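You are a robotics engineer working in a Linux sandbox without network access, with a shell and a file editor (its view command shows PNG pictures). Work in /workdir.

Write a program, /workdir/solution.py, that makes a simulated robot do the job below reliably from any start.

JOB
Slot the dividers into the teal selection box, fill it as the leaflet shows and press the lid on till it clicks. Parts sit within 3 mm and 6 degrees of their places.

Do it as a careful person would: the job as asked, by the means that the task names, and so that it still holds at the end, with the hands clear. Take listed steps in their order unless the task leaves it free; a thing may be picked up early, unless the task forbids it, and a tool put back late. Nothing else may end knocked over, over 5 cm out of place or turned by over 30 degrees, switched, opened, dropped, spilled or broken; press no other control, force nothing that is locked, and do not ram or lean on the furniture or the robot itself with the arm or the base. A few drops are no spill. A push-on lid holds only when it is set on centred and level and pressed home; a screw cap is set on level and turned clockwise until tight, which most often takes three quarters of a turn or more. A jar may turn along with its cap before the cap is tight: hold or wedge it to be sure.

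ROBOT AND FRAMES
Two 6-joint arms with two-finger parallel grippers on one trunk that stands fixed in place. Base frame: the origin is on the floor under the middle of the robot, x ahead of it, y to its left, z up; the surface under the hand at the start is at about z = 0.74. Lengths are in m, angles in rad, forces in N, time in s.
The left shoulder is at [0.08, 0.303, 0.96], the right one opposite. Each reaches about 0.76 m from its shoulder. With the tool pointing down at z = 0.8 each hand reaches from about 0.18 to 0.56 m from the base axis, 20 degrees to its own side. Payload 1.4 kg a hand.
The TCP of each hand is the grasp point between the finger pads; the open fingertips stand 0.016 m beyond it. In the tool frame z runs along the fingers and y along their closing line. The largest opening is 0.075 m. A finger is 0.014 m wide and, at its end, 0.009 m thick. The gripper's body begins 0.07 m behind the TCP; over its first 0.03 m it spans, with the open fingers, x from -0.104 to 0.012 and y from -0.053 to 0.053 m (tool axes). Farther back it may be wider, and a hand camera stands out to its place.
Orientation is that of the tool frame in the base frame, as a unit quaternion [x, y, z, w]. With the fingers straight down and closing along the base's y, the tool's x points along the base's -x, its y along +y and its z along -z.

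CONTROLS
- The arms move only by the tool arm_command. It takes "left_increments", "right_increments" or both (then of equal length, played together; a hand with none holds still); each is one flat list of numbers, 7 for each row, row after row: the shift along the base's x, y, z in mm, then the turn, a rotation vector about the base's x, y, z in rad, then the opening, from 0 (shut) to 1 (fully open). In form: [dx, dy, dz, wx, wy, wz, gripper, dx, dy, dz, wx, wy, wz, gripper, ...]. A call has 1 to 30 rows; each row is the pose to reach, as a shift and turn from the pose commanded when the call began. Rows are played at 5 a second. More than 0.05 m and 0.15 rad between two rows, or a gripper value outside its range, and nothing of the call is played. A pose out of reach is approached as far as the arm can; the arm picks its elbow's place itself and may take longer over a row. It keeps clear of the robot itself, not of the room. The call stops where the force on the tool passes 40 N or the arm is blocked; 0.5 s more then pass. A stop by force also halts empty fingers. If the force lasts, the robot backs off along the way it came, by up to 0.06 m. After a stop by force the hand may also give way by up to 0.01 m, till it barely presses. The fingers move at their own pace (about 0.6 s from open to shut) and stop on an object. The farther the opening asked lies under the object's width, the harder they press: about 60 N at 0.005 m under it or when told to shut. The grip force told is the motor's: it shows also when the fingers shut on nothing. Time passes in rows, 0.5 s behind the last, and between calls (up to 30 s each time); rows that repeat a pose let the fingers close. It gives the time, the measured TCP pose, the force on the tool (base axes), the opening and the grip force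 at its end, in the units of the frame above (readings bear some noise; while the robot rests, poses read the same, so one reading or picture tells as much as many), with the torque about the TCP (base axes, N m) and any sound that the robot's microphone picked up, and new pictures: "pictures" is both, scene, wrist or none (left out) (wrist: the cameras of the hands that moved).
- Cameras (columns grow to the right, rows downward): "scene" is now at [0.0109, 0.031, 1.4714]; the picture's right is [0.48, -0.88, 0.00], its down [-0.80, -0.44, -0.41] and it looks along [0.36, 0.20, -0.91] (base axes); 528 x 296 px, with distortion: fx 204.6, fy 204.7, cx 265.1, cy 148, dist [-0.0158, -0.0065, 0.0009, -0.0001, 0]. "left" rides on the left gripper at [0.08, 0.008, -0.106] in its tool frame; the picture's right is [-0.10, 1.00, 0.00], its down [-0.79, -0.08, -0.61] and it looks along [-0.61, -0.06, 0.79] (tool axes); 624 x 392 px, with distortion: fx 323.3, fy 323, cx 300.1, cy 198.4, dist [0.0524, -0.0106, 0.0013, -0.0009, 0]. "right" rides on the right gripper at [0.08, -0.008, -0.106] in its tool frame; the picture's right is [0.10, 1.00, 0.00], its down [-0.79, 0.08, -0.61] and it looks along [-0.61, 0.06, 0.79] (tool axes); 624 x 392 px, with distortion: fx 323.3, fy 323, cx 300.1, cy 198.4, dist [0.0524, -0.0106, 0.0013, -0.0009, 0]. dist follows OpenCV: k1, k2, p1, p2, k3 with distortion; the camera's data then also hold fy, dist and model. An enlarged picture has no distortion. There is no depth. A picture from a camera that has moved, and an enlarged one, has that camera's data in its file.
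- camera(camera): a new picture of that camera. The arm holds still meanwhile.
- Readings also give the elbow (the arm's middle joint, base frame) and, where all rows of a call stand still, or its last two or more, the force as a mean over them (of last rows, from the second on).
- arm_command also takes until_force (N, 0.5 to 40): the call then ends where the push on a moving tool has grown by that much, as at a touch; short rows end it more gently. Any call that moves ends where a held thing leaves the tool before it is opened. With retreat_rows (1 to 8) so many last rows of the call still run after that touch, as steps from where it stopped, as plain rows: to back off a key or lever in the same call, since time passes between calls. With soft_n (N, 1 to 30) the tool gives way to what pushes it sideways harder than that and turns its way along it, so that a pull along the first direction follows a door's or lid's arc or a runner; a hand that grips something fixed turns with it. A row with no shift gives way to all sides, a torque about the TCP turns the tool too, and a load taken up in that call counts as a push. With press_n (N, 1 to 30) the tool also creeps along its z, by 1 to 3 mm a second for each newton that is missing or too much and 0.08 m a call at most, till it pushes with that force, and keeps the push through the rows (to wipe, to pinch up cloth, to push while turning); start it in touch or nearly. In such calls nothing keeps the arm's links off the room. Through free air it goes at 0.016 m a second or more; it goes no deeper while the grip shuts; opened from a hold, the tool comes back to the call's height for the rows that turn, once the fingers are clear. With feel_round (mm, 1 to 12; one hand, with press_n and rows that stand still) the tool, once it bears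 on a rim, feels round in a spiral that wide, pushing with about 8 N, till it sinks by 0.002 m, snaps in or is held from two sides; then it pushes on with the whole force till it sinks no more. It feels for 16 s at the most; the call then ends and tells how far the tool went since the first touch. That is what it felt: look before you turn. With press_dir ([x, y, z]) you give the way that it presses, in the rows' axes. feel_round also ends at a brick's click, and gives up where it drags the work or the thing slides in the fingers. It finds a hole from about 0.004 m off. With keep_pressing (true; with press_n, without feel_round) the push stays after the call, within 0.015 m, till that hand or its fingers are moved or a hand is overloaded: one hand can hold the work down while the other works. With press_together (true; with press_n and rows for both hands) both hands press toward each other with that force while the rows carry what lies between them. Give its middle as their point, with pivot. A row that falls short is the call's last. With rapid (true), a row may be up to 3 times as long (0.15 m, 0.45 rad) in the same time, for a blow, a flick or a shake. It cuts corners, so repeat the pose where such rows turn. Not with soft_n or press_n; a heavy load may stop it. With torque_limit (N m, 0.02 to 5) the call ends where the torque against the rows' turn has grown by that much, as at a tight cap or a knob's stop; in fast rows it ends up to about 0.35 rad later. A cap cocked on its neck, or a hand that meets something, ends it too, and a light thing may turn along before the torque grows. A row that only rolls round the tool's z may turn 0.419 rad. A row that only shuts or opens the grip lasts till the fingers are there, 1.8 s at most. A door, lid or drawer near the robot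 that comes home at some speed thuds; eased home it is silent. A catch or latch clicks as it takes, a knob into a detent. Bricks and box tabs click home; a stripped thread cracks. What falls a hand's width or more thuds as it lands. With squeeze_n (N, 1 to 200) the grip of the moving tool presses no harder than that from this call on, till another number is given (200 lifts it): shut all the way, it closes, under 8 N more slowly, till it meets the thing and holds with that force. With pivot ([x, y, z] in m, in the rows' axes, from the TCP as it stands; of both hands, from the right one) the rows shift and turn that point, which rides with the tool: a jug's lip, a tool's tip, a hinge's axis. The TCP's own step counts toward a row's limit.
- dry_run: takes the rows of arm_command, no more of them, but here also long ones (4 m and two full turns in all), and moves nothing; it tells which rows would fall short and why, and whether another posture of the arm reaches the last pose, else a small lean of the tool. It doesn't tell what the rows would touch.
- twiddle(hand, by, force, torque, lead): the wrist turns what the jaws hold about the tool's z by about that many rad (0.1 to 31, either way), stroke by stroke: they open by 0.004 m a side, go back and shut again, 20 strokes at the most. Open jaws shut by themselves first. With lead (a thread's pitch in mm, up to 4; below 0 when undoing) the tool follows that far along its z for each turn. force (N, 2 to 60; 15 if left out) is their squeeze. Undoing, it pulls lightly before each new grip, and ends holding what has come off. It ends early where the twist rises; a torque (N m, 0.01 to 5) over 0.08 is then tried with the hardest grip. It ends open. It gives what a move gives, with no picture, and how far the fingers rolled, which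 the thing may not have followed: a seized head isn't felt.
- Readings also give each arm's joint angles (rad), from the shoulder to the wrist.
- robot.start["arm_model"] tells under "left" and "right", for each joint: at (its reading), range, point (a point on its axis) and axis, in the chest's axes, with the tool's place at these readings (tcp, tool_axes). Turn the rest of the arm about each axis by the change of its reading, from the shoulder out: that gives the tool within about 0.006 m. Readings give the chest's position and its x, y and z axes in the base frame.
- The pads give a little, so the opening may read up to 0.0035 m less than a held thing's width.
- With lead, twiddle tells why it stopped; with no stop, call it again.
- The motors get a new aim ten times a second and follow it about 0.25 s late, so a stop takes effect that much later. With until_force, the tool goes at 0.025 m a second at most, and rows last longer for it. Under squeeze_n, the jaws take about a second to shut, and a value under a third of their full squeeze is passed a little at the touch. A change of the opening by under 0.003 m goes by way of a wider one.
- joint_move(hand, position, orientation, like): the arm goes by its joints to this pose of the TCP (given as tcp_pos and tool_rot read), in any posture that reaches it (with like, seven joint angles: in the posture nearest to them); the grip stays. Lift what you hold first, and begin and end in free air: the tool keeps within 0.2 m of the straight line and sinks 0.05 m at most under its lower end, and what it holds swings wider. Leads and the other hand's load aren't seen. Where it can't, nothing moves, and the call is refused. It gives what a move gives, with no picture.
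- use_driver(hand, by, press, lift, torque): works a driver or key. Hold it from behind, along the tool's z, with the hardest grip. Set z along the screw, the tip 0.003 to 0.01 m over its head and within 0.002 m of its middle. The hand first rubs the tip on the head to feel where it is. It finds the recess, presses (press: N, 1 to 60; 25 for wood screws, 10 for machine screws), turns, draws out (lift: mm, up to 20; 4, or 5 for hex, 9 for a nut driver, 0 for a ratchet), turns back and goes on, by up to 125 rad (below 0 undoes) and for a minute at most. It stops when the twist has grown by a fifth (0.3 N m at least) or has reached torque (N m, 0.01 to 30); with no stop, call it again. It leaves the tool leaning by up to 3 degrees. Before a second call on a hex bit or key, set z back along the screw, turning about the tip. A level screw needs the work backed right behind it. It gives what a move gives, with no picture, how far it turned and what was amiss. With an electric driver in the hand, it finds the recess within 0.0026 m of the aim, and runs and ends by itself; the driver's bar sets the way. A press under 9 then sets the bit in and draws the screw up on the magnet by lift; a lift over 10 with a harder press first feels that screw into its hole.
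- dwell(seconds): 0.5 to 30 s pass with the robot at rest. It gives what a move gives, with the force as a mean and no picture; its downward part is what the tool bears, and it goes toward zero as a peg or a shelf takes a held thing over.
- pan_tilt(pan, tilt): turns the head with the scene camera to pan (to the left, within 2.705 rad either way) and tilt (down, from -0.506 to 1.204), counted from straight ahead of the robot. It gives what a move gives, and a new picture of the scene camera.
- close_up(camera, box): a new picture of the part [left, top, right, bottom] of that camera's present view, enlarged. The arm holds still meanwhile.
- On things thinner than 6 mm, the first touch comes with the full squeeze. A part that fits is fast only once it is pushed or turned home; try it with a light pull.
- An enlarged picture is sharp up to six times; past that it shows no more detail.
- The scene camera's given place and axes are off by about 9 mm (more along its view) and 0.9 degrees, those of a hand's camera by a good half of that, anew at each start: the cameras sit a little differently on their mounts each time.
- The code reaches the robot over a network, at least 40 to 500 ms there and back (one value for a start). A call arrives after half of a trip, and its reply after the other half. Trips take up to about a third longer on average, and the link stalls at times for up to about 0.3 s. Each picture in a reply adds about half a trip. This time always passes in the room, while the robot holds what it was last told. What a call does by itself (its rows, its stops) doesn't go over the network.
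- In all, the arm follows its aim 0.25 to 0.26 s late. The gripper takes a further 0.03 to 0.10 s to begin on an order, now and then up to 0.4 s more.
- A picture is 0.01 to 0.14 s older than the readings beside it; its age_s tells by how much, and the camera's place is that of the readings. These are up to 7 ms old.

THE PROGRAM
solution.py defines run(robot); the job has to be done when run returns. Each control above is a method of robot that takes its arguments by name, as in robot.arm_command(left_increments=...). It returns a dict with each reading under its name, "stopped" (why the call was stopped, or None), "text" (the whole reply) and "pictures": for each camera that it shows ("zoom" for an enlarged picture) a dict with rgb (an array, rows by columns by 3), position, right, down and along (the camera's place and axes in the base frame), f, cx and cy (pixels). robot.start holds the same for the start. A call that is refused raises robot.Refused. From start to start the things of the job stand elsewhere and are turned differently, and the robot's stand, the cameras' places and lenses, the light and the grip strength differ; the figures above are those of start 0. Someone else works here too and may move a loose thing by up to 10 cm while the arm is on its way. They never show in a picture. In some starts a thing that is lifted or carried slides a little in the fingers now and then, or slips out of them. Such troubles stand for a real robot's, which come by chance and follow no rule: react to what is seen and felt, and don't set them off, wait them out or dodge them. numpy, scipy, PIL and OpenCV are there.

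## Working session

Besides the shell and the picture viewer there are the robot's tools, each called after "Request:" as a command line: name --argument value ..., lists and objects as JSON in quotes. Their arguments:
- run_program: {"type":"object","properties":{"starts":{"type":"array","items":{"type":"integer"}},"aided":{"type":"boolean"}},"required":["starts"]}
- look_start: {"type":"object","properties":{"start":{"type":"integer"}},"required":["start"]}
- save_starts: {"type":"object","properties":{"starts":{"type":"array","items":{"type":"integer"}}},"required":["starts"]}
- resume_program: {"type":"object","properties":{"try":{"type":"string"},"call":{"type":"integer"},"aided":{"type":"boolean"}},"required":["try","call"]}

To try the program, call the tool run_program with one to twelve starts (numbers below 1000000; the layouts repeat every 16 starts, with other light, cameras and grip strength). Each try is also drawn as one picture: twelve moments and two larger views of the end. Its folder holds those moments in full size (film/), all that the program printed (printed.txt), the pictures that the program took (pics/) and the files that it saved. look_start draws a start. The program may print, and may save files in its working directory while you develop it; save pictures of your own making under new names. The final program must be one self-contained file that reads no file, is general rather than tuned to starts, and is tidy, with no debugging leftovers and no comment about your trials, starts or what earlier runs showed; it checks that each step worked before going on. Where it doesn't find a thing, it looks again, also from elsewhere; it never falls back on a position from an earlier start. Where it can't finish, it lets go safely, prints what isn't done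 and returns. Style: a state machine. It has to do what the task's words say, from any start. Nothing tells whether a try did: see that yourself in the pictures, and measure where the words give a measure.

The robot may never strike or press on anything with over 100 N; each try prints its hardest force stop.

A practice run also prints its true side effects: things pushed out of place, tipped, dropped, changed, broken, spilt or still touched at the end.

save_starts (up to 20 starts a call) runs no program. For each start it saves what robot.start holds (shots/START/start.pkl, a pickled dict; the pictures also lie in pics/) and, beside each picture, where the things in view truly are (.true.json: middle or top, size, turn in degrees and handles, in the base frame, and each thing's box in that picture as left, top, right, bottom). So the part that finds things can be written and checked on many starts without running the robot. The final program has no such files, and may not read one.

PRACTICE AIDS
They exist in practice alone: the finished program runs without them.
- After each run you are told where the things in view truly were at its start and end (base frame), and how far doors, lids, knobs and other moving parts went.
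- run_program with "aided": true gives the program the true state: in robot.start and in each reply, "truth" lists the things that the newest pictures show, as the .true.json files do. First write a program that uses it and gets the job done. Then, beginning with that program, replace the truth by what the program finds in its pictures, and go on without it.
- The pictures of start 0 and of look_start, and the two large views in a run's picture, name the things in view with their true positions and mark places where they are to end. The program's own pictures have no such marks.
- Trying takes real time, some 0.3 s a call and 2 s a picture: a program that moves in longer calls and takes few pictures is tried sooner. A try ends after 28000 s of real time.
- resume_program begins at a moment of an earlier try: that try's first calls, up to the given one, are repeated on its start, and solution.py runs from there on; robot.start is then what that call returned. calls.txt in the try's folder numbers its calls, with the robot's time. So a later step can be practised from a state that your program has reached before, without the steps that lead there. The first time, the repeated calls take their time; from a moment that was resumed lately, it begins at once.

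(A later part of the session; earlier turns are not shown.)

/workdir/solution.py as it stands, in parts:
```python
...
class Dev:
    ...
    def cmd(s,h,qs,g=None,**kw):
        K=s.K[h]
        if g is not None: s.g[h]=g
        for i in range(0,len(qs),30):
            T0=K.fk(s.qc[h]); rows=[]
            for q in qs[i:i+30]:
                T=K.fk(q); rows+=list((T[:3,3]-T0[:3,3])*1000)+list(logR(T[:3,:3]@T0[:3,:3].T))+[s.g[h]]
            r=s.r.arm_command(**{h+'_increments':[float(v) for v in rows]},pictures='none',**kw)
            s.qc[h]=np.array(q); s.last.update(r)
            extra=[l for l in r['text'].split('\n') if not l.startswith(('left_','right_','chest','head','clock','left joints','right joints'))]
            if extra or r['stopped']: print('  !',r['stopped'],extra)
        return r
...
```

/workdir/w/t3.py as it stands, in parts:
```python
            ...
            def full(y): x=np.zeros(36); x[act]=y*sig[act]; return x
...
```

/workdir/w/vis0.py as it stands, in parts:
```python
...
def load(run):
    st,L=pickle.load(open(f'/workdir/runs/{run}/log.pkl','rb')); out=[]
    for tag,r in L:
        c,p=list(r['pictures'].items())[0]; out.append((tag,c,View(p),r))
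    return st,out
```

View /workdir/w/a.png

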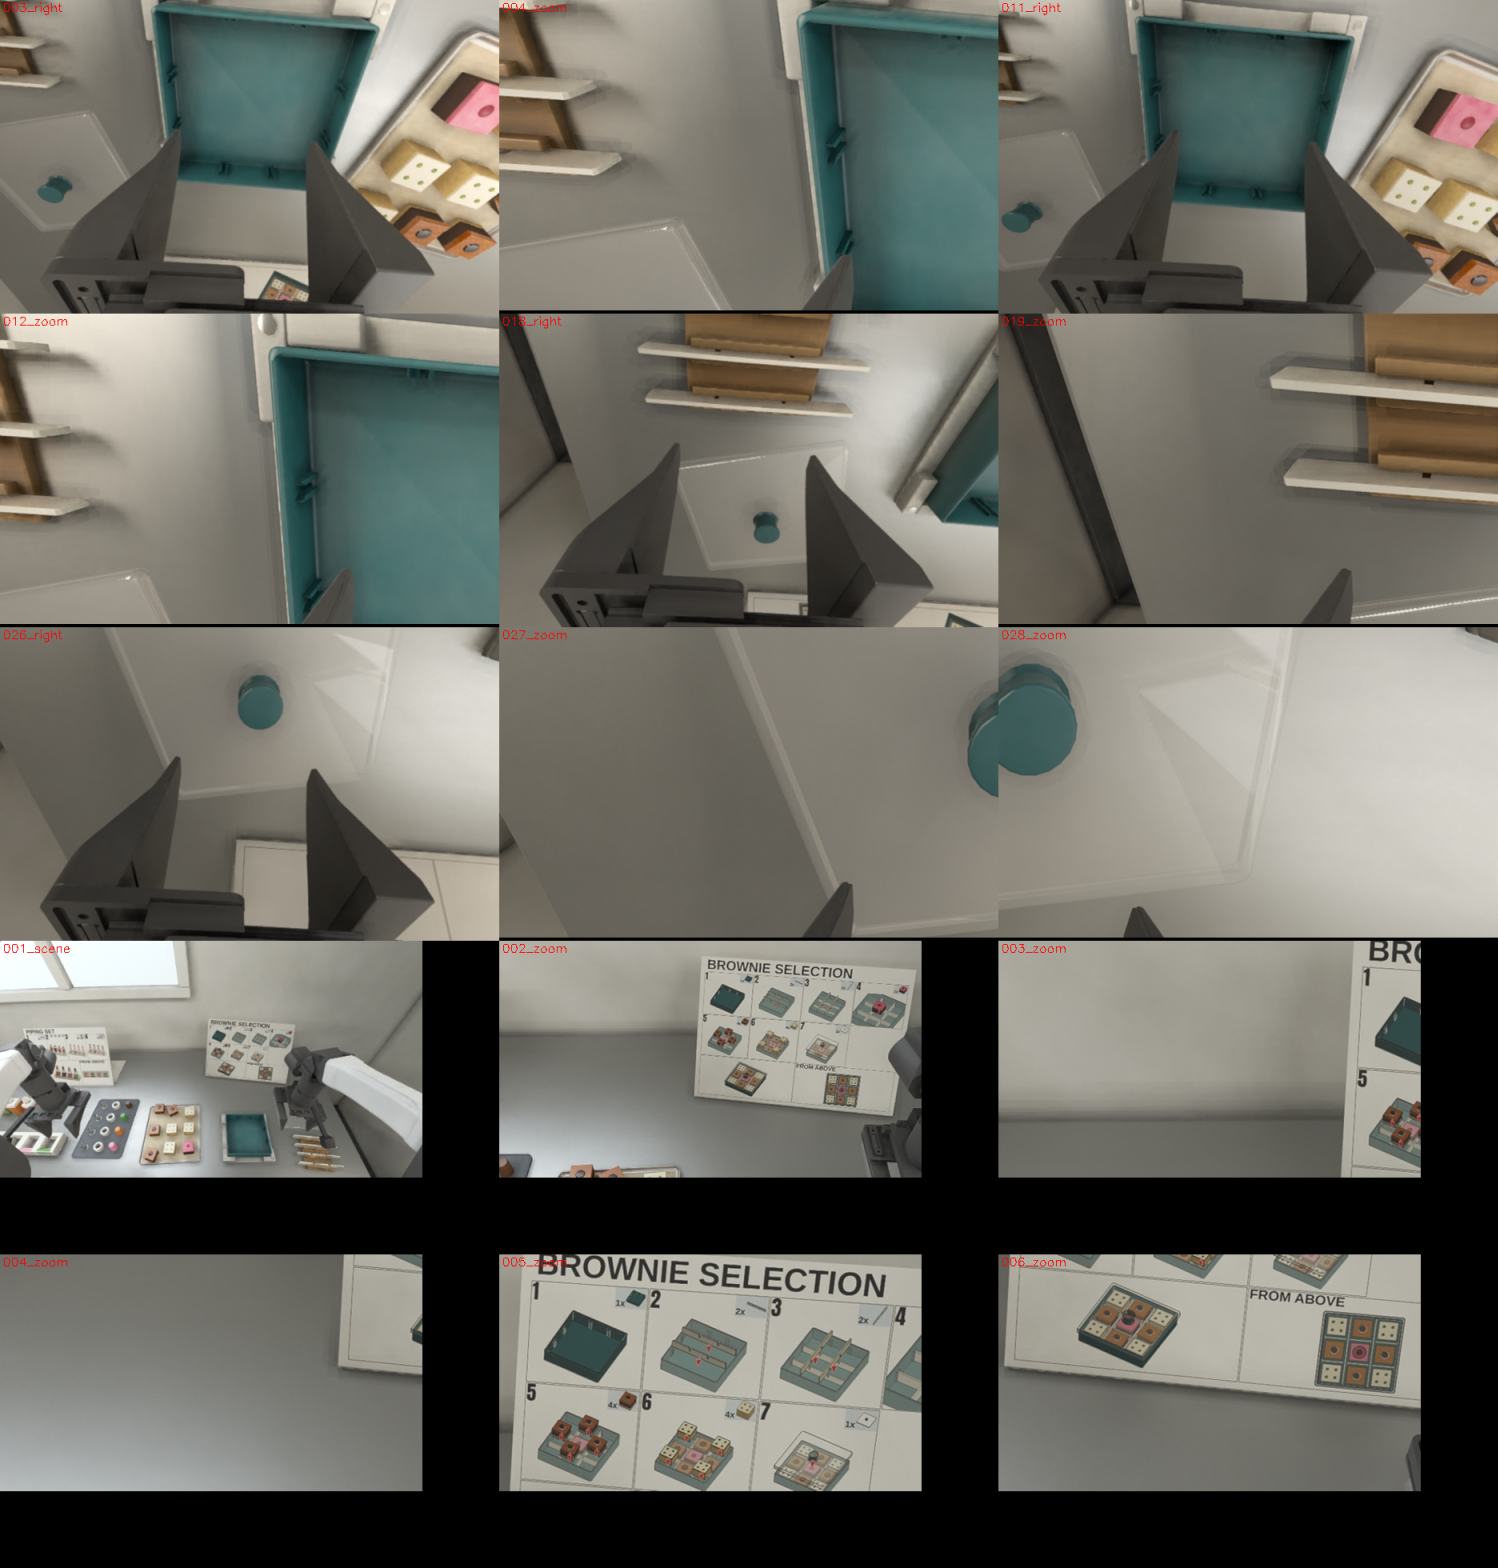

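```bash
mkdir -p /workdir/s && cd /workdir/s && cat > a_geo.py <<'EOF'
import cv2
import numpy as np
from scipy.ndimage import gaussian_filter1d, map_coordinates
from scipy.spatial.transform import Rotation

X, Y, Z = np.eye(3)
MM = 0.001


# ---------------------------------------------------------------- geometry

def turn(w):
    return cv2.Rodrigues(np.asarray(w, float))[0]


def turn_vector(R):
    return Rotation.from_matrix(R).as_rotvec()


def frame(p=(0, 0, 0), R=None):
    T = np.eye(4)
    T[:3, 3] = p
    if R is not None:
        T[:3, :3] = R
    return T


def level(p, yaw=0.0):
    return frame(p, turn(Z * yaw))


def inverse(T):
    return frame(-T[:3, :3].T @ T[:3, 3], T[:3, :3].T)


def apply(T, points):
    return np.asarray(points, float) @ T[:3, :3].T + T[:3, 3]


def from_twist(v):
    return frame(v[:3], turn(v[3:]))


def to_twist(T):
    return np.r_[T[:3, 3], turn_vector(T[:3, :3])]


def raised(T, height):
    return frame(Z * height) @ T


def yaw_of(T):
    return np.arctan2(T[1, 0], T[0, 0])


def wrap(angle, period=2 * np.pi):
    return (angle + period / 2) % period - period / 2


def unit(v):
    return v / np.maximum(np.linalg.norm(v, axis=-1, keepdims=True), 1e-12)


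def skew(v):
    return np.cross(np.eye(3), v)


def spread(*sigmas):
    return np.diag(np.square(np.hstack(sigmas)))


def hand_down(p, yaw=0.0, pitch=0.0):
    """Tool pose with the fingers down; pitch leans them away from the hand's camera."""
    return frame(p, turn(Z * yaw) @ turn(-Y * pitch) @ np.diag([-1.0, 1.0, -1.0]))


EOF
cat > b_view.py <<'EOF'
# ---------------------------------------------------------------- pictures and edge fitting

TEAL = np.array([-1.0, 0.5, 0.5])


class View:
    """A picture with its lens, its place in the world and the pixels hidden by the hand."""

    def __init__(self, picture):
        self.rgb = np.asarray(picture["rgb"], np.float32)
        self.size = np.array(self.rgb.shape[1::-1])
        axes = np.array([picture["right"], picture["down"], picture["along"]]).T
        self.pose = frame(picture["position"], Rotation.from_matrix(axes).as_matrix())
        self.focal = np.array([picture["f"], picture.get("fy", picture["f"])])
        self.centre = np.array([picture["cx"], picture["cy"]])
        self.dist = np.array(picture.get("dist", np.zeros(5)), float)
        self.hidden = np.zeros(self.rgb.shape[:2], np.uint8)

    def project(self, points):
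        """Pixels of points that are given in the camera's frame."""
        depth = np.maximum(points[..., 2], 1e-3)
        x, y = (np.clip(points[..., i] / depth, -1.6, 1.6) for i in (0, 1))
        k1, k2, p1, p2, k3 = self.dist
        r2 = x * x + y * y
        k = 1 + r2 * (k1 + r2 * (k2 + r2 * k3))
        bent = [x * k + 2 * p1 * x * y + p2 * (r2 + 2 * x * x), y * k + p1 * (r2 + 2 * y * y) + 2 * p2 * x * y]
        return np.stack(bent, -1) * self.focal + self.centre

    def pixels(self, world_points):
        return self.project(apply(inverse(self.pose), world_points))

    def colours(self, uv):
        where = [uv[..., 1], uv[..., 0]]
        return np.stack([map_coordinates(self.rgb[..., c], where, order=1, mode="nearest") for c in range(3)], -1)

    def shows(self, uv):
        cell = np.clip(np.round(uv).astype(int), 0, self.size - 1)
        inside = np.all((uv > 3) & (uv < self.size - 4), -1)
        return inside & (self.hidden[cell[..., 1], cell[..., 0]] == 0)

    def hide(self, points, margin):
        """Mark the outline of points in the camera's frame as hidden."""
        hull = cv2.convexHull(np.round(self.project(points)).astype(np.int32))
        cv2.fillConvexPoly(self.hidden, hull, 1)
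        cv2.polylines(self.hidden, [hull], True, 1, 2 * margin + 1)


class Edge:
    """Points along an edge of a model. Going outward the picture drops in `tone`, changes in any
    way if that is None, or has a thin bright line in it if `line` is set."""

    def __init__(self, points, along, outward, tone=None, least=2.5, line=False):
        self.points = points
        self.along, self.outward = (np.broadcast_to(v, points.shape) for v in (along, outward))
        self.tone, self.least, self.line = tone, least, line


def trace(view, T, edge, reach):
    """Look for an edge within `reach` pixels of where the model's pose T puts it."""
    uv = view.project(apply(T, edge.points))
    seen = view.shows(uv)
    points, uv = edge.points[seen], uv[seen]
    along = unit(view.project(apply(T, points + edge.along[seen] * 1e-4)) - uv)
    across = along[:, ::-1] * [1, -1]
    outward = view.project(apply(T, points + edge.outward[seen] * 1e-4)) - uv
    across *= np.where(np.sum(across * outward, 1) < 0, -1, 1)[:, None]
    steps = np.arange(-reach - 4, reach + 4.1, 0.5)
    grid = uv[:, None] + steps[:, None] * across[:, None]
    strip = np.mean([view.colours(grid + k * along[:, None]) for k in (-1.5, 0, 1.5)], 0)
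    if edge.line:
        strength = -4 * gaussian_filter1d(strip @ edge.tone, 2.4, axis=1, order=2)
    else:
        slope = 2 * gaussian_filter1d(strip, 1.5, axis=1, order=1)
        strength = np.linalg.norm(slope, axis=2) if edge.tone is None else -slope @ edge.tone
    left, mid, right = strength[:, 7:-9], strength[:, 8:-8], strength[:, 9:-7]
    peaks = mid * ((mid >= left) & (mid > right) & (mid > edge.least))
    best = np.argmax(peaks / (1 + (steps[8:-8] / reach) ** 2), 1)
    rows = np.arange(len(points))
    a, b, c = left[rows, best], mid[rows, best], right[rows, best]
    offset = steps[8:-8][best] + np.clip(0.25 * (a - c) / np.minimum(a - 2 * b + c, -1e-6), -0.5, 0.5)
    hits = uv + offset[:, None] * across
    found = (peaks[rows, best] > 0) & view.shows(hits)
    return points[found], hits[found], across[found], len(points)


class Fit:
    """Pose T of a model in a camera's frame, from its edges and from an expected pose with the
    covariance `doubt`. `share` is the part of the visible edge points that agree with it."""

    def __init__(self, view, model, expected, doubt, guess=None, reaches=(8, 4, 2.5, 2)):
        self.T = expected if guess is None else guess
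        self.doubt, self.share, self.count = doubt, 0.0, 0
        prior = np.linalg.inv(doubt)
        for reach in reaches:
            traces = [trace(view, self.T, edge, reach) for edge in model(inverse(self.T)[:3, 3])]
            if sum(len(t[0]) for t in traces) < 6:
                self.share, self.count = 0.0, 0
                break
            points, hits, across = (np.concatenate([t[i] for t in traces]) for i in range(3))
            scale = max(reach / 4, 0.5)

            def misses(T):
                return np.sum((view.project(apply(T, points)) - hits) * across, 1)

            for _ in range(4):
                miss = misses(self.T)
                J = np.array([misses(self.T @ from_twist(d)) - miss for d in 1e-6 * np.eye(6)]).T / 1e-6
                weight = 1 / (1 + (miss / scale) ** 2) / (1 + scale ** 2)
                self.doubt = np.linalg.inv(J.T @ (J * weight[:, None]) + prior)
                pull = J.T @ (weight * miss) + prior @ to_twist(inverse(expected) @ self.T)
                self.T = self.T @ from_twist(-self.doubt @ pull)
            self.count = int(np.sum(np.abs(misses(self.T)) < 1.0))
            self.share = self.count / sum(t[3] for t in traces)
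        self.shift = to_twist(inverse(expected) @ self.T)
        self.surprise = float(np.sqrt(self.shift @ prior @ self.shift))
        dbg_fit(view, self, model)  #DBG


EOF
cat > c_parts.py <<'EOF'
# ---------------------------------------------------------------- the parts and the fingers

TABLE = 0.74
SIDES = np.array([X, Y, -X, -Y])

# The box's frame lies in the middle of its rim, at the rim's top.
BOX_TOP = TABLE + 45 * MM
BOX_HALF, RIM_RADIUS, BOX_DEPTH = 81 * MM, 1.5 * MM, 35.5 * MM
SLOT, CELL = 26 * MM, 52.3 * MM

# A finger's edges in the tool's frame (mm); y counts outward from its pad.
FINGER_FRONT = 6.0
FINGER_OUTER = np.array([[-36, -24, -14, -6, -2, 2, 8, 14], [17.2, 12.27, 8.0, 5.81, 5.32, 4.58, 3.53, 2.48]])
FINGER_BACK = np.array([[-40, -30, -20, -10, 0, 8, 15], [-65.9, -51.4, -38.1, -29.5, -19.9, -12.9, -7.0],
                        [1.68, 2.39, 0.94, 0.43, -0.31, -0.42, -0.31]])
FINGER_TIP = 16 * MM
FULL_OPENING = 75 * MM


def finger_edges(opening):
    edges = []
    for side in (-1, 1):
        z = np.linspace(13, -35, 25)
        outer = np.c_[np.full(25, FINGER_FRONT), side * np.interp(z, *FINGER_OUTER), z]
        z = np.linspace(13, -39, 18)
        back = np.c_[np.interp(z, *FINGER_BACK[:2]), side * np.interp(z, *FINGER_BACK[::2]), z]
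        pad = side * Y * opening / 2
        for points, outward in ((outer, side * Y), (back, -side * Y)):
            edges.append(Edge(points * MM + pad, unit(np.gradient(points, axis=0)), outward, least=6))
        tip = np.array([FINGER_FRONT * MM, side * MM, FINGER_TIP]) + pad
        edges.append(Edge(np.tile(tip, (4, 1)), Y, Z, least=6))
    return edges


def box_edges(eye):
    """The rim's outline against what is not teal, and the light line round the floor."""
    edges = []
    for normal in SIDES:
        along = np.cross(Z, normal)
        s = np.linspace(-72, 72, 37)[:, None] * MM
        axis = normal * (BOX_HALF - RIM_RADIUS) - Z * RIM_RADIUS
        outward = unit(np.cross(axis - eye, along))
        outward *= np.sign(outward @ normal)
        beyond = eye @ normal - (BOX_HALF - RIM_RADIUS)
        if beyond < -4 * MM:
            edges.append(Edge(axis + outward * RIM_RADIUS + s * along, along, outward, TEAL))
        elif beyond > 4 * MM:
            edges.append(Edge(axis - outward * RIM_RADIUS + s * along, along, -outward, TEAL * 0 + Y))
        if beyond < -20 * MM:
            floor = normal * 77.1 * MM - Z * 34.5 * MM + s[np.abs(np.abs(s[:, 0]) - SLOT) > 9 * MM] * along
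            at_rim = floor + (eye - floor) * (-floor[:, 2:] / (eye[2] - floor[:, 2:]))
            edges.append(Edge(floor[np.abs(at_rim[:, :2]).max(1) < 76 * MM], along, normal, X, 0.8, line=True))
    return edges


def aim_at_box(view, T):
    """Turn the box's expected pose T in the camera's frame till it covers the teal patch."""
    corners = np.array([[x, y, z] for x in (-1, 1) for y in (-1, 1) for z in (-0.4, 0)]) * BOX_HALF
    outline = np.concatenate([np.linspace(a, b, 9) for a in corners for b in corners])
    step, pad = 4, 18
    small = view.size // step
    shape = np.zeros(small[::-1] + 2 * pad, np.float32)
    cv2.fillConvexPoly(shape, cv2.convexHull(np.round(view.project(apply(T, outline)) / step + pad).astype(np.int32)), 1)
    teal = np.where(view.rgb @ TEAL > 0.12 * view.rgb[..., 1] + 3, 1.0, -1.0) * (view.hidden == 0)
    teal = cv2.resize(teal.astype(np.float32), tuple(small.tolist()), interpolation=cv2.INTER_AREA)
    best = cv2.minMaxLoc(cv2.matchTemplate(shape, teal, cv2.TM_CCORR))[3]
    du, dv = (pad - np.array(best)) * step / view.focal
    return frame(R=turn([-dv, du, 0])) @ T


EOF
cat > d_arm.py <<'EOF'
# ---------------------------------------------------------------- the arms

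JOINTS = [0, 1, 3, 4, 5, 6]
FRICTION = np.array([8.5, 26, 23, 24, 20, 15]) * 1e-3
BACKLASH = np.array([3, 1, 0, 2, 3, 1.6]) * 1e-3
WANDER = 2.5e-3


class Chain:
    """An arm's kinematics as the motors read them."""

    def __init__(self, start, side):
        model, chest = start["arm_model"][side], np.array(start["chest position"])
        self.home = np.array(model["at"])[JOINTS]
        self.points = np.array(model["point"])[JOINTS] + chest
        self.axes = unit(np.array(model["axis"], float)[JOINTS])
        self.limits = np.array(model["range"])[JOINTS]
        self.tool = frame(model["tcp"] + chest, Rotation.from_matrix(np.array(model["tool_axes"]).T).as_matrix())

    def forward(self, q):
        """The tool's pose and its Jacobian."""
        R, p, axes, points = np.eye(3), np.zeros(3), [], []
        for axis, point, angle in zip(self.axes, self.points, q - self.home):
            axes.append(R @ axis)
            points.append(R @ point + p)
            R = R @ turn(axis * angle)
            p = points[-1] - R @ point
        T = frame(p, R) @ self.tool
        return T, np.vstack([np.cross(axes, T[:3, 3] - points).T, np.transpose(axes)])

    def seed(self, T):
        heading = np.arctan2(*(T[1::-1, 3] - self.points[0, 1::-1]))
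        return np.array([heading, 1.0, 1.2, 0.9, np.pi / 2, wrap(heading - np.arctan2(-T[0, 1], T[1, 1]))])

    def solve(self, T, q=None):
        q = self.seed(T) if q is None else q.copy()
        for _ in range(25):
            F, J = self.forward(q)
            miss = np.r_[T[:3, 3] - F[:3, 3], turn_vector(T[:3, :3] @ F[:3, :3].T)]
            if np.abs(miss).max() < 1e-5:
                break
            step = np.linalg.solve(J.T @ J + 1e-5 * np.eye(6), J.T @ miss)
            q += step * min(1, 0.4 / np.abs(step).max())
        return q


class Arm:
    """One arm. A Kalman filter, fed by the hand's camera, tells where the tool truly is for a
    reading; moves lead each joint by its friction, and exact ones come in from one side."""

    def __init__(self, robot, side):
        self.robot, self.side = robot, side
        self.chain = Chain(robot.start, side)
        self.friction = FRICTION.copy()
        self.read(robot.start)
        self.aim = self.chain.forward(self.q)[0]
        self.opening = FULL_OPENING
        self.sense = np.zeros(6)
        read_tool = frame(robot.start[side + "_tcp_pos"], Rotation.from_quat(robot.start[side + "_tool_rot"]).as_matrix())
        self.mount = inverse(read_tool) @ View(robot.start["pictures"][side]).pose
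        # Errors: joint zeros, their passing part, backlash, droop, the arm's foot and the tool.
        self.errors = np.r_[np.zeros(12), -BACKLASH, np.zeros(18)]
        self.doubt = spread([0.03] * 6, [WANDER] * 6, [0.0015] * 6, [0.03] * 6,
                            [0.015] * 3, [0.025] * 3, [0.002] * 3, [0.01] * 3)
        self.last_look = self.q

    def read(self, reply):
        self.q = np.array(reply[self.side + "_joint angles"])[JOINTS]
        self.width = reply[self.side + "_grip_width"]
        self.force = np.array(reply[self.side + "_contact_force"])

    # -- where the tool truly is

    def model(self, q, sense):
        """The tool's true pose at a reading, and its derivative by the errors."""
        lever = self.chain.forward(q)[1][2]
        terms = np.hstack([np.eye(6), np.eye(6), np.diag(sense), np.diag(lever)])
        T, J = self.chain.forward(q + terms @ self.errors[:24])
        foot = self.chain.points[0]
        T = frame(foot) @ from_twist(self.errors[24:30]) @ frame(-foot) @ T @ from_twist(self.errors[30:])
        by_foot = np.eye(6)
        by_foot[:3, 3:] = -skew(T[:3, 3] - foot)
        return T, np.hstack([J @ terms, by_foot, np.kron(np.eye(2), T[:3, :3])])

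    @property
    def pose(self):
        return self.model(self.q, self.sense)[0]

    def joints_for(self, T, sense=np.zeros(6), q=None):
        q = self.chain.solve(T) if q is None else q
        for _ in range(3):
            q = self.chain.solve(T @ inverse(self.model(q, sense)[0]) @ self.chain.forward(q)[0], q)
        return q

    def slack(self, T):
        """How far (rad) the joints stay from their limits and from a stretched elbow at a pose."""
        q = self.joints_for(T)
        if np.abs(to_twist(inverse(T) @ self.model(q, np.zeros(6))[0])).max() > 2e-3:
            return -1.0
        return min(np.min(q - self.chain.limits[:, 0]), np.min(self.chain.limits[:, 1] - q))

    # -- seeing

    def look(self):
        view = View(self.robot.camera(camera=self.side)["pictures"][self.side])
        view.reading = (self.q, self.sense.copy())
        view.pose = self.pose @ self.mount
        self.hide_hand(view, self.width)
        return view

    def hide_hand(self, view, width):
        view.hidden[:] = 0
        eye = inverse(self.mount)
        edges = finger_edges(width)
        for finger in (edges[:3], edges[3:]):
            points = np.concatenate([edge.points for edge in finger])
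            inner = np.c_[np.full(2, FINGER_FRONT * MM), np.full(2, points[-1, 1]), [FINGER_TIP, -0.05]]
            for part in (points[points[:, 2] > -0.008], points[points[:, 2] < 0.0]):
                view.hide(apply(eye, np.r_[part, inner]), 4)
        view.hidden[int(0.8 * view.size[1]):] = 1

    def find_mount(self, views):
        """Place the camera on the hand by the open fingers' outline in the mean of some pictures."""
        mean = View.__new__(View)
        mean.__dict__.update(views[0].__dict__, rgb=np.mean([v.rgb for v in views], 0),
                             hidden=np.zeros_like(views[0].hidden))
        mean.hidden[int(0.79 * mean.size[1]):] = 1
        edges = finger_edges(FULL_OPENING)
        points = np.concatenate([e.points for e in edges])
        side = np.concatenate([e.outward[:, 1] for e in edges])
        slope = cv2.Sobel(cv2.GaussianBlur(mean.rgb.mean(2), (0, 0), 2), cv2.CV_32F, 1, 0)
        shifts = np.stack(np.meshgrid(*[np.arange(-10, 10.1, 1.0) * MM] * 3), -1).reshape(-1, 3)
        eye = inverse(self.mount)
        uv = mean.project(apply(eye, points + shifts[:, None]))
        votes = np.clip(map_coordinates(slope, [uv[..., 1], uv[..., 0]], order=0, mode="nearest") * side, -20, 60)
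        guess = eye @ frame(shifts[np.argmax(votes.sum(1))])
        doubt = spread([5 * MM] * 3, [0.008] * 3)
        fit = Fit(mean, lambda _: edges, eye, doubt, guess, (6, 4, 2.5, 2))
        dbg("mount", self.side, fit.shift * 1000, "share %.2f" % fit.share)  #DBG
        if fit.share > 0.5:
            self.mount = inverse(fit.T)
        return fit.share > 0.5

    def measure(self, view, pose, model, free, guess=None, reaches=(8, 4, 2.5, 2), least=0.5):
        """Fit a thing that is expected at `pose`, give or take the covariance `free`.
        A good fit also corrects the arm's errors. Returns the thing's pose, or None."""
        q, sense = view.reading
        fade = np.ones(36)
        fade[6:12] = np.exp(-np.linalg.norm(q - self.last_look) / 0.3)
        self.errors, self.last_look = self.errors * fade, q
        self.doubt = self.doubt * np.outer(fade, fade) + np.diag(1 - fade ** 2) * WANDER ** 2
        tool, H = self.model(q, sense)
        carry = np.eye(6)
        carry[:3, 3:] = -skew(pose[:3, 3] - tool[:3, 3])
        H = np.kron(np.eye(2), pose[:3, :3].T) @ carry @ H
        doubt = H @ self.doubt @ H.T + free + spread([0.15 * MM] * 3, [0.0015] * 3)
        eye = inverse(tool @ self.mount)
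        start = None if guess is None else eye @ guess
        fit = self.last_fit = Fit(view, model, eye @ pose, doubt, start, reaches)
        if fit.share < least or fit.surprise > 8:
            return None
        gain = self.doubt @ H.T @ np.linalg.inv(doubt)
        self.errors = self.errors - gain @ fit.shift
        self.doubt = self.doubt - gain @ (doubt - fit.doubt) @ gain.T
        view.pose = self.model(q, sense)[0] @ self.mount
        return pose @ from_twist(free @ np.linalg.solve(doubt, fit.shift))

    # -- moving

    def play(self, aims, opening=None, **options):
        """Play joint aims, one a row. Returns the last reply."""
        if opening is not None:
            self.opening = opening
        poses = [self.chain.forward(q)[0] for q in aims]
        rows, last = [], self.aim
        for T in poses:
            shift, spin = T[:3, 3] - last[:3, 3], turn_vector(T[:3, :3] @ last[:3, :3].T)
            parts = int(max(np.linalg.norm(shift) / 0.048, np.linalg.norm(spin) / 0.145)) + 1
            rows += [frame(last[:3, 3] + shift * k, turn(spin * k) @ last[:3, :3]) for k in np.arange(1, parts + 1) / parts]
            last = T
        for first in range(0, len(rows), 30):
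            batch = rows[first:first + 30]
            numbers = [np.r_[(T[:3, 3] - self.aim[:3, 3]) / MM, turn_vector(T[:3, :3] @ self.aim[:3, :3].T),
                             np.clip(self.opening / FULL_OPENING, 0, 1)] for T in batch]
            reply = self.robot.arm_command(**{self.side + "_increments": np.ravel(numbers).tolist()},
                                           pictures="none", **options)
            self.read(reply)
            self.aim = batch[-1]
            dbg_reply(self, reply)  #DBG
            if reply["stopped"]:
                self.aim = self.chain.forward(self.q)[0]
                break
        return reply

    def led(self, path):
        """Aims that make the joints follow a path of readings in spite of their friction."""
        path = np.array(path)
        steps = np.diff(np.r_[[self.q], path], axis=0)
        lead = np.clip(gaussian_filter1d(steps, 0.8, axis=0, mode="nearest") * len(path) / 0.003, -1, 1)
        for step in lead:
            self.sense = np.where(np.abs(step) > 0.9, np.sign(step), self.sense)
        return list(path + lead * self.friction)

    def path_to(self, goal, pace):
        """Readings on the way to `goal`: the joints turn evenly and the height changes evenly."""
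        ends = [self.chain.forward(q)[0] for q in (self.q, goal)]
        gap = to_twist(inverse(ends[0]) @ ends[1])
        count = int(max(np.linalg.norm(gap[:3]) / pace, np.abs(goal - self.q).max() / (3 * pace))) + 2
        path = []
        for part in np.arange(1, count + 1) / count:
            part = (part + 1 - np.cos(np.pi * part / 2) ** 2) / 2
            q = self.q + (goal - self.q) * part
            T = self.chain.forward(q)[0]
            T[2, 3] = ends[0][2, 3] + (ends[1][2, 3] - ends[0][2, 3]) * part
            path.append(self.chain.solve(T, q))
        return path

    def go(self, T, pace=0.03, **options):
        """Move to a true pose, to within a few millimetres."""
        aims = self.led(self.path_to(self.joints_for(T), pace))
        return self.play(aims + aims[-1:], **options)

    def line(self, T, pace=0.003, hold=1, **options):
        """Move the tool slowly along a straight line to a true pose."""
        start = self.pose
        gap = to_twist(inverse(start) @ T)
        count = int(max(np.linalg.norm(gap[:3]), 0.1 * np.linalg.norm(gap[3:])) / pace) + 2
        path, q = [], self.q
        for part in np.arange(1, count + 1) / count:
            q = self.joints_for(start @ from_twist(gap * part), self.sense, q)
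            path.append(q)
        aims = self.led(path)
        return self.play(aims + aims[-1:] * hold, **options)

    def settle(self, T, **options):
        """Come to a true pose from a little above it, each joint from one side."""
        goal = self.joints_for(T)
        descent = goal - self.joints_for(raised(T, 0.012), q=goal)
        sense = np.where(np.abs(descent) > 1e-3, np.sign(descent), 1.0)
        goal = self.joints_for(T, sense, goal)
        run_up = sense * np.maximum(np.abs(descent), 0.012)
        lead = sense * self.friction
        aims = self.led(self.path_to(goal - run_up, 0.03))[:-1] + [goal - run_up - lead] * 2
        aims += [goal - run_up + 0.3 * lead] + [goal + lead - run_up * k for k in (1, 0.8, 0.6, 0.42, 0.26, 0.12, 0, 0)]
        self.sense = sense
        reply = self.play(aims, **options)
        dbg("settle", self.side, (self.q - goal) * 1000, to_twist(inverse(T) @ self.pose) * 1000, lvl=2)  #DBG
        if not reply["stopped"]:
            self.aim = self.chain.forward(goal + lead + 0.7 * (self.q - goal))[0]
        return reply

    def grip(self, opening, rows=4, **options):
        return self.play([self.chain.solve(self.aim, self.q)] * rows, opening, **options)


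EOF
cat > y_dbg.py <<'EOF'
import pickle, os, time
np.set_printoptions(precision=1, suppress=True, linewidth=200)
DBG = dict(level=1, n=0, draw=True, call=0, log=[])
def dbg(*a, lvl=1):
    s = ' '.join(str(x) for x in a)
    with open('dbg.txt', 'a') as f: f.write('%d %s\n' % (DBG['call'], s))
    if lvl <= DBG['level']: print(DBG['call'], s)
def dbg_reply(arm, r):
    extra = [l for l in r['text'].split('\n') if not l.startswith(('left_', 'right_', 'chest', 'head', 'clock', 'left joints', 'right joints', 'truth'))]
    if extra or r['stopped']: dbg('  !', r['stopped'], extra)
def dbg_fit(view, fit, model):
    if not DBG['draw']: return
    im = np.clip(view.rgb[..., ::-1], 0, 255).astype(np.uint8).copy()
    im[view.hidden > 0] = im[view.hidden > 0] * 0.8 + np.array([0, 0, 20])
    im = cv2.resize(im, None, fx=2, fy=2, interpolation=cv2.INTER_CUBIC)
    for e in model(inverse(fit.T)[:3, 3]):
        if not len(e.points): continue
        for p in view.project(apply(fit.T, e.points)):
            cv2.circle(im, tuple(np.round(p * 2 + 0.5).astype(int).tolist()), 1, (0, 0, 255), -1)
        P, h, a, n = trace(view, fit.T, e, 2)
        m = np.abs(np.sum((view.project(apply(fit.T, P)) - h) * a, 1)) < 1
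        for p in h[m]:
            cv2.circle(im, tuple(np.round(p * 2 + 0.5).astype(int).tolist()), 1, (0, 255, 0), -1)
    DBG['n'] += 1
    cv2.putText(im, 'share %.2f n %d' % (fit.share, fit.count), (5, 760), 0, 0.8, (0, 255, 255), 2)
    cv2.imwrite('fit%03d_%03d.jpg' % (DBG['call'], DBG['n']), im, [cv2.IMWRITE_JPEG_QUALITY, 80])
def dbg_keep(tag, **k):
    DBG['log'].append((DBG['call'], tag, pickle.loads(pickle.dumps(k))))
class Counted:
    def __init__(s, r): s._r = r; s.truth = {}
    def __getattr__(s, n):
        f = getattr(s._r, n)
        if not callable(f) or isinstance(f, type): return f
        def g(**k):
            DBG['call'] += 1
            r = f(**k); s.last = r
            return r
        return g
def dbg_save():
    pickle.dump(DBG['log'], open('keep.pkl', 'wb'))
EOF
cat > ../build.sh <<'EOF'
#!/bin/bash
# build.sh [extra files]: dev build with debugging
cd /workdir/s; cat a_geo.py b_view.py c_parts.py d_arm.py y_dbg.py "$@" > ../solution.py
EOF
chmod +x ../build.sh; cd ..; cat runs/010_start1/calls.txt | head -8; cat runs/010_start1/pics/003*.json | head -c 900; python3 - <<'EOF'
import pickle,numpy as np
st=pickle.load(open('/workdir/shots/1/start.pkl','rb'))
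print(st.keys()); print(st['arm_model']['right'])
EOF
```

```text
1 1.5 s arm_command
2 2.9 s arm_command
3 5.0 s arm_command
4 5.2 s camera
5 6.9 s arm_command
6 7.1 s camera
7 8.6 s arm_command
8 8.8 s camera
dict_keys(['stopped', 'text', 'clock', 'left_tcp_pos', 'left_tool_rot', 'left_contact_force', 'left_ft_torque', 'left_grip_width', 'left_finger_force', 'left_joint angles', 'left_elbow', 'right_tcp_pos', 'right_tool_rot', 'right_contact_force', 'right_ft_torque', 'right_grip_width', 'right_finger_force', 'right_joint angles', 'right_elbow', 'chest position', 'chest axes', 'head pan, tilt', 'pictures', 'arm_model'])
{'at': [0.58695, 0.34191, 0.0, 1.48144, 1.30027, 1.55264, 0.5716], 'range': [[-2.58309, 3.01942], [-1.53589, 2.05949], [0.0, 0.0], [0.03491, 3.05433], [-1.53589, 1.53589], [0.03491, 3.10669], [-2.05949, 2.05949]], 'point': [[0.06, -0.3, -0.0409], [0.0766, -0.2889, 0.0], [0.0766, -0.2889, 0.0], [0.1503, -0.2399, 0.2487], [0.3603, -0.1002, 0.2456], [0.3943, -0.0776, 0.1723], [0.3616, -0.0986, 0.1363]], 'axis': [[0.0, 0.0, 1.0], [-0.5538, 0.8326, 0.0], [0.0, 0.0, 0.0], [-0.5538, 0.8326, 0.0], [-0.5538, 0.8326, 0.0], [-0.8325, -0.5537, -0.018], [0.005, 0.0251, -0.9997]], 'slides': [False, False, False, False, False, False, False], 'tcp': [0.3183, -0.096, 0.0052], 'tool_axes': [[-0.9999, -0.0155, -0.0054], [-0.0157, 0.9996, 0.025], [0.005, 0.0251, -0.9997]]}cat: 'runs/010_start1/pics/003*.json': No such file or directory
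```

```bash
cd /workdir/s && cat > x_common.py <<'EOF'
FIXED = np.zeros((6, 6))
PARK = dict(left=(0.24, 0.42, 1.0), right=(0.26, -0.31, 1.0))
def calibrate(arm, box):
    hand = 1 if arm.side == 'right' else -1
    views = []
    for yaw, pitch, back, side, up in ((20, 0, 0.0, 0.0, 0.10), (-25, 12, 0.03, -0.03, 0.07), (0, 0, -0.02, 0.03, 0.05), (50, 20, 0.04, 0.0, 0.09), (90, 0, 0.0, 0.03, 0.05), (100, 15, 0.03, -0.03, 0.10)):
        best = None
        for lean in range(0, 40, 5):
            T = hand_down(box[:3, 3] + Z * up, hand * np.radians(yaw), np.radians(pitch + lean))
            T[:2, 3] += unit(T[:2, 0]) * (back + lean * 0.002) + T[:2, 1] * side * hand
            if arm.slack(T) > 0.1:
                arm.go(T); views.append(arm.look()); break
    arm.find_mount(views)
    for v in views:
        arm.hide_hand(v, FULL_OPENING)
        see_box(arm, box, v, True)
def see_box(arm, box, v=None, coarse=False):
    v = v or arm.look()
    cam = arm.model(*v.reading)[0] @ arm.mount
    if coarse:
        guess = cam @ aim_at_box(v, inverse(cam) @ box)
        ok = arm.measure(v, box, box_edges, FIXED, guess, (20, 12, 6, 4, 2.5, 2))
    else:
        ok = arm.measure(v, box, box_edges, FIXED)
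    f = arm.last_fit
    dbg('box', arm.side, f.shift * 1000, 'share %.2f n %d surprise %.1f' % (f.share, f.count, f.surprise), ok is not None)
    return v
def truth(r, name):
    return [t for t in r['truth'] if t['name'] == name]
def zoom_at(robot, cam, uv, k):
    W, H = (528, 296) if cam == 'scene' else (624, 392)
    w, h = W / k / 2, H / k / 2; u = np.clip(uv[0], w, W - w); v = np.clip(uv[1], h, H - h)
    return View(robot.close_up(camera=cam, box=[int(round(x)) for x in (u - w, v - h, u + w, v + h)])['pictures']['zoom'])
def exact(arm, box, T, tol=0.0008):
    for i in range(4):
        arm.settle(T); see_box(arm, box)
        e = to_twist(inverse(T) @ arm.pose); dbg('  err', e * 1000)
        if np.linalg.norm(e[:2]) < tol and abs(e[5]) < 0.008: break
EOF
cat > x1.py <<'EOF'
def run(robot):
    robot = Counted(robot); DBG['level'] = 2
    L, R = Arm(robot, 'left'), Arm(robot, 'right')
    for a in (L, R): a.go(hand_down(PARK[a.side]))
    r = robot.pan_tilt(pan=0.0, tilt=1.1); scene = View(r['pictures']['scene'])
    b = truth(r, 'teal selection box')[0]['centre']; box = level([b[0], b[1], BOX_TOP])
    divs = sorted(truth(r, 'cream divider'), key=lambda t: t['centre'][0])
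    calibrate(R, box)
    try:
        for i, d in enumerate(divs):
            yaw = np.radians(d['yaw'] % 180); c = np.array(d['centre'][:2] + [0.770])
            G = hand_down(c + Z * (0.016 - 0.009), yaw)
            R.go(raised(G, 0.06), opening=0.024); R.look()
            R.settle(raised(G, 0.025)); R.look()
            R.line(G); R.look()
            r = R.grip(0, squeeze_n=20); dbg('width', R.width * 1000, r['right_finger_force'])
            R.look()
            R.line(raised(G, 0.03), 0.005); R.go(raised(G, 0.08)); R.look()
            s = (SLOT, -SLOT, SLOT, -SLOT)[i]
            P = hand_down(box[:3, 3] + (X * s if i < 2 else Y * s) + Z * (-BOX_DEPTH + 0.022 + 0.007), np.pi / 2 if i < 2 else 0)
            R.go(raised(P, 0.07)); see_box(R, box)
            exact(R, box, raised(P, 0.041))
            zoom_at(robot, 'scene', scene.pixels(box[:3, 3]), 5)
            r = R.line(raised(P, -0.003), 0.003, hold=2); dbg('placed', to_twist(inverse(P) @ R.pose) * 1000, R.force)
            see_box(R, box); dbg('placed', to_twist(inverse(P) @ R.pose) * 1000, R.force)
            R.grip(0.016); R.line(raised(P, 0.05), 0.01); see_box(R, box)
            dbg([(t['centre'], t['yaw'], t['tilt']) for t in truth(robot.last, 'cream divider')])
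    finally:
        dbg_save()
EOF
../build.sh x_common.py x1.py; cd ..; python3 -c "
import solution"
```

```text
(no output)
```

Request:
run_program --starts '[1]' --aided true

```text
start 1: the program crashed; ended at 6 s after 3 calls; force stops 0; side effects: none; picture: runs/012_start1/film.png
truly, at the start (base frame, m): cream divider middle [0.285, -0.28, 0.759], turned -89.0 degrees; cream divider middle [0.318, -0.279, 0.759], turned -89.0 degrees; cream divider middle [0.351, -0.279, 0.759], turned -89.0 degrees; cream divider middle [0.384, -0.278, 0.759], turned -89.0 degrees; raspberry brownie middle [0.369, 0.183, 0.759], turned -102.0 degrees; toffee brownie middle [0.407, 0.32, 0.759], turned -109.0 degrees; toffee brownie middle [0.474, 0.29, 0.759], turned -138.0 degrees; toffee brownie middle [0.553, 0.28, 0.759], turned -107.0 degrees; toffee brownie middle [0.535, 0.212, 0.759], turned -102.0 degrees; pistachio blondie middle [0.388, 0.252, 0.759], turned -109.0 degrees; pistachio blondie middle [0.461, 0.232, 0.759], turned -104.0 degrees; pistachio blondie middle [0.443, 0.163, 0.759], turned -107.0 degrees; pistachio blondie middle [0.516, 0.143, 0.759], turned -102.0 degrees; clear lid middle [0.52, -0.245, 0.756], turned -165.0 degrees; pink tip cover middle [0.346, 0.51, 0.761], turned -90.0 degrees; teal selection box middle [0.39, -0.015, 0.765], turned -90.0 degrees
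truly, at the end (base frame, m): cream divider middle [0.285, -0.28, 0.759], turned -89.0 degrees; cream divider middle [0.318, -0.279, 0.759], turned -89.0 degrees; cream divider middle [0.351, -0.279, 0.759], turned -89.0 degrees; cream divider middle [0.384, -0.278, 0.759], turned -89.0 degrees; raspberry brownie middle [0.369, 0.183, 0.759], turned -102.0 degrees; toffee brownie middle [0.407, 0.32, 0.759], turned -109.0 degrees; toffee brownie middle [0.474, 0.29, 0.759], turned -138.0 degrees; toffee brownie middle [0.553, 0.28, 0.759], turned -107.0 degrees; toffee brownie middle [0.535, 0.212, 0.759], turned -102.0 degrees; pistachio blondie middle [0.388, 0.252, 0.759], turned -109.0 degrees; pistachio blondie middle [0.461, 0.232, 0.759], turned -104.0 degrees; pistachio blondie middle [0.443, 0.163, 0.759], turned -107.0 degrees; pistachio blondie middle [0.516, 0.143, 0.759], turned -102.0 degrees; clear lid middle [0.52, -0.245, 0.756], turned -165.0 degrees; divider rack middle [0.335, -0.279, 0.748], turned -89.0 degrees; pink tip cover middle [0.346, 0.51, 0.761], turned -90.0 degrees
Traceback (most recent call last):
  File "solution.py", line 603, in run
    b = truth(r, 'teal selection box')[0]['centre']; box = level([b[0], b[1], BOX_TOP])
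        ~~~~~~~~~~~~~~~~~~~~~~~~~~~~~~^^^
IndexError: list index out of range
```

```bash
cd /workdir/s && sed -i "s/b = truth(r, 'teal/b = truth(robot.start, 'teal/" x1.py && ../build.sh x_common.py x1.py
```

```text
(no output)
```

Request:
run_program --starts '[1]' --aided true

```text
start 1: the program ran to its end; ended at 212 s after 121 calls; force stops 0; side effects: none; picture: runs/013_start1/film.png
truly, at the start (base frame, m): cream divider middle [0.285, -0.28, 0.759], turned -89.0 degrees; cream divider middle [0.318, -0.279, 0.759], turned -89.0 degrees; cream divider middle [0.351, -0.279, 0.759], turned -89.0 degrees; cream divider middle [0.384, -0.278, 0.759], turned -89.0 degrees; raspberry brownie middle [0.369, 0.183, 0.759], turned -102.0 degrees; toffee brownie middle [0.407, 0.32, 0.759], turned -109.0 degrees; toffee brownie middle [0.474, 0.29, 0.759], turned -138.0 degrees; toffee brownie middle [0.553, 0.28, 0.759], turned -107.0 degrees; toffee brownie middle [0.535, 0.212, 0.759], turned -102.0 degrees; pistachio blondie middle [0.388, 0.252, 0.759], turned -109.0 degrees; pistachio blondie middle [0.461, 0.232, 0.759], turned -104.0 degrees; pistachio blondie middle [0.443, 0.163, 0.759], turned -107.0 degrees; pistachio blondie middle [0.516, 0.143, 0.759], turned -102.0 degrees; clear lid middle [0.52, -0.245, 0.756], turned -165.0 degrees; pink tip cover middle [0.346, 0.51, 0.761], turned -90.0 degrees; teal selection box middle [0.39, -0.015, 0.765], turned -90.0 degrees
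truly, at the end (base frame, m): cream divider middle [0.415, -0.013, 0.761], turned -90.0 degrees; cream divider middle [0.362, -0.014, 0.761], turned -90.0 degrees; cream divider middle [0.389, 0.013, 0.761], turned 180.0 degrees; cream divider middle [0.388, -0.04, 0.761], turned 180.0 degrees; raspberry brownie middle [0.369, 0.183, 0.759], turned -102.0 degrees; toffee brownie middle [0.407, 0.32, 0.759], turned -109.0 degrees; toffee brownie middle [0.474, 0.29, 0.759], turned -138.0 degrees; toffee brownie middle [0.553, 0.28, 0.759], turned -107.0 degrees; toffee brownie middle [0.535, 0.212, 0.759], turned -102.0 degrees; pistachio blondie middle [0.388, 0.252, 0.759], turned -109.0 degrees; pistachio blondie middle [0.461, 0.232, 0.759], turned -104.0 degrees; pistachio blondie middle [0.443, 0.163, 0.759], turned -107.0 degrees; pistachio blondie middle [0.516, 0.143, 0.759], turned -102.0 degrees; clear lid middle [0.52, -0.245, 0.756], turned -165.0 degrees; teal selection box middle [0.389, -0.014, 0.765], turned -90.0 degrees; divider rack middle [0.34, -0.281, 0.748], turned -89.0 degrees
45 surprise 0.6 True
83 settle right [ -1.6  19.3 -53.6  37.9   4.5  -0.1] [-3.9  1.5 -4.3  5.7 -0.1  1.5]
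84 box right [ 1.4  0.7  0.4  3.1 -4.5 -0.9] share 0.89 n 136 surprise 1.6 True
84   err [-2.5  1.  -3.7  8.5  4.5  0.7]
85 settle right [-0.7 16.8 -9.3 11.4  6.7 -0.1] [ 0.8 -2.7  4.9 17.2 10.2  0.9]
86 box right [-0.  -0.6 -0.3 -0.6  1.4 -2.1] share 0.88 n 138 surprise 1.1 True
86   err [ 0.8 -2.   4.5 16.1  8.4 -0.7]
87 settle right [ 2.4  0.4 -1.7  0.1  2.   5.5] [ 0.2  1.  -0.1  0.9 -2.1  3.1]
88 box right [ 0.2  0.4  0.2  1.2 -1.1  0.4] share 0.87 n 136 surprise 0.9 True
88   err [ 0.4  0.7  0.1  1.8 -1.2  3.5]
89 settle right [-1.8  0.8 -3.2  2.7 -2.8 -5.3] [-0.4 -0.3 -0.6 -2.1  1.9 -3.4]
90 box right [-0.   0.2  0.1  0.7  0.   0.3] share 0.88 n 137 surprise 0.5 True
90   err [-0.5 -0.4 -0.5 -1.6  2.  -3.1]
92 placed [ 0.5  0.4 -0.3  0.9 -2.8 -2.2] [1.1 0.  4.1]
93 box right [-0.1 -0.1 -0.2 -0.1  1.  -0.3] share 0.86 n 111 surprise 0.3 True
93 placed [ 0.1  0.7 -0.6 -0.2 -4.4 -2. ] [1.1 0.  4.1]
96 box right [ 1.2 -1.4  0.8 -0.7 -1.1 -4.1] share 0.92 n 134 surprise 2.0 True
96 [([0.416, -0.014, 0.761], -90.0, 0), ([0.363, -0.014, 0.761], -90.0, 0), ([0.389, 0.013, 0.761], 180.0, 180), ([0.39, -0.28, 0.759], -89.0, 180)]
99 settle right [  0.3  -1.3  -9.3  27.9 -10.5   0.2] [ -1.3   3.   -1.9 -18.9  -7.    0.3]
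103 width 2.2 20.2
109 box right [-0.7  1.6  0.5  2.8 -0.5  4.4] share 0.93 n 149 surprise 1.6 True
110 settle right [  2.2   9.9 -24.2  18.4  11.9   3.3] [-2.2  0.4 -1.3 12.2 -3.5  1.1]
111 box right [-0.3 -0.1 -0.   0.3  0.9 -0.3] share 0.85 n 134 surprise 0.5 True
111   err [-2.5  0.8 -1.5 11.6 -4.7  0.2]
112 settle right [-3.4  9.9 -0.6  2.3 -3.8 -2.1] [ 0.9 -1.7  3.5  3.5 11.6  1.5]
113 box right [-0.3 -0.3 -0.1  0.3  0.9 -0.8] share 0.84 n 135 surprise 0.9 True
113   err [ 0.7 -1.4  3.4  3.4 10.7  0.8]
114 settle right [  1.2   5.4 -11.2  11.7   3.6   0.8] [-0.1 -0.  -0.5  6.3  2.8 -0.4]
115 box right [-0.   0.3 -0.   1.  -0.8  0.6] share 0.87 n 140 surprise 0.9 True
115   err [-0.1 -0.2 -0.5  7.   3.3  0.1]
117 placed [-0.7 -0.2 -0.5  2.  -6.8 -2.1] [ 2.4 -1.   5. ]
118 box right [-0.6  0.2  0.1  1.5  1.8  0.5] share 0.72 n 93 surprise 0.9 True
118 placed [-1.2 -0.2 -0.6  2.6 -8.1 -2. ] [ 2.4 -1.   5. ]
121 box right [ 1.1 -1.   0.7 -0.1 -2.4 -1.5] share 0.92 n 140 surprise 1.6 True
121 [([0.415, -0.013, 0.761], -90.0, 0), ([0.362, -0.014, 0.761], -90.0, 0), ([0.389, 0.013, 0.761], 180.0, 180), ([0.388, -0.04, 0.761], 180.0, 180)]
```

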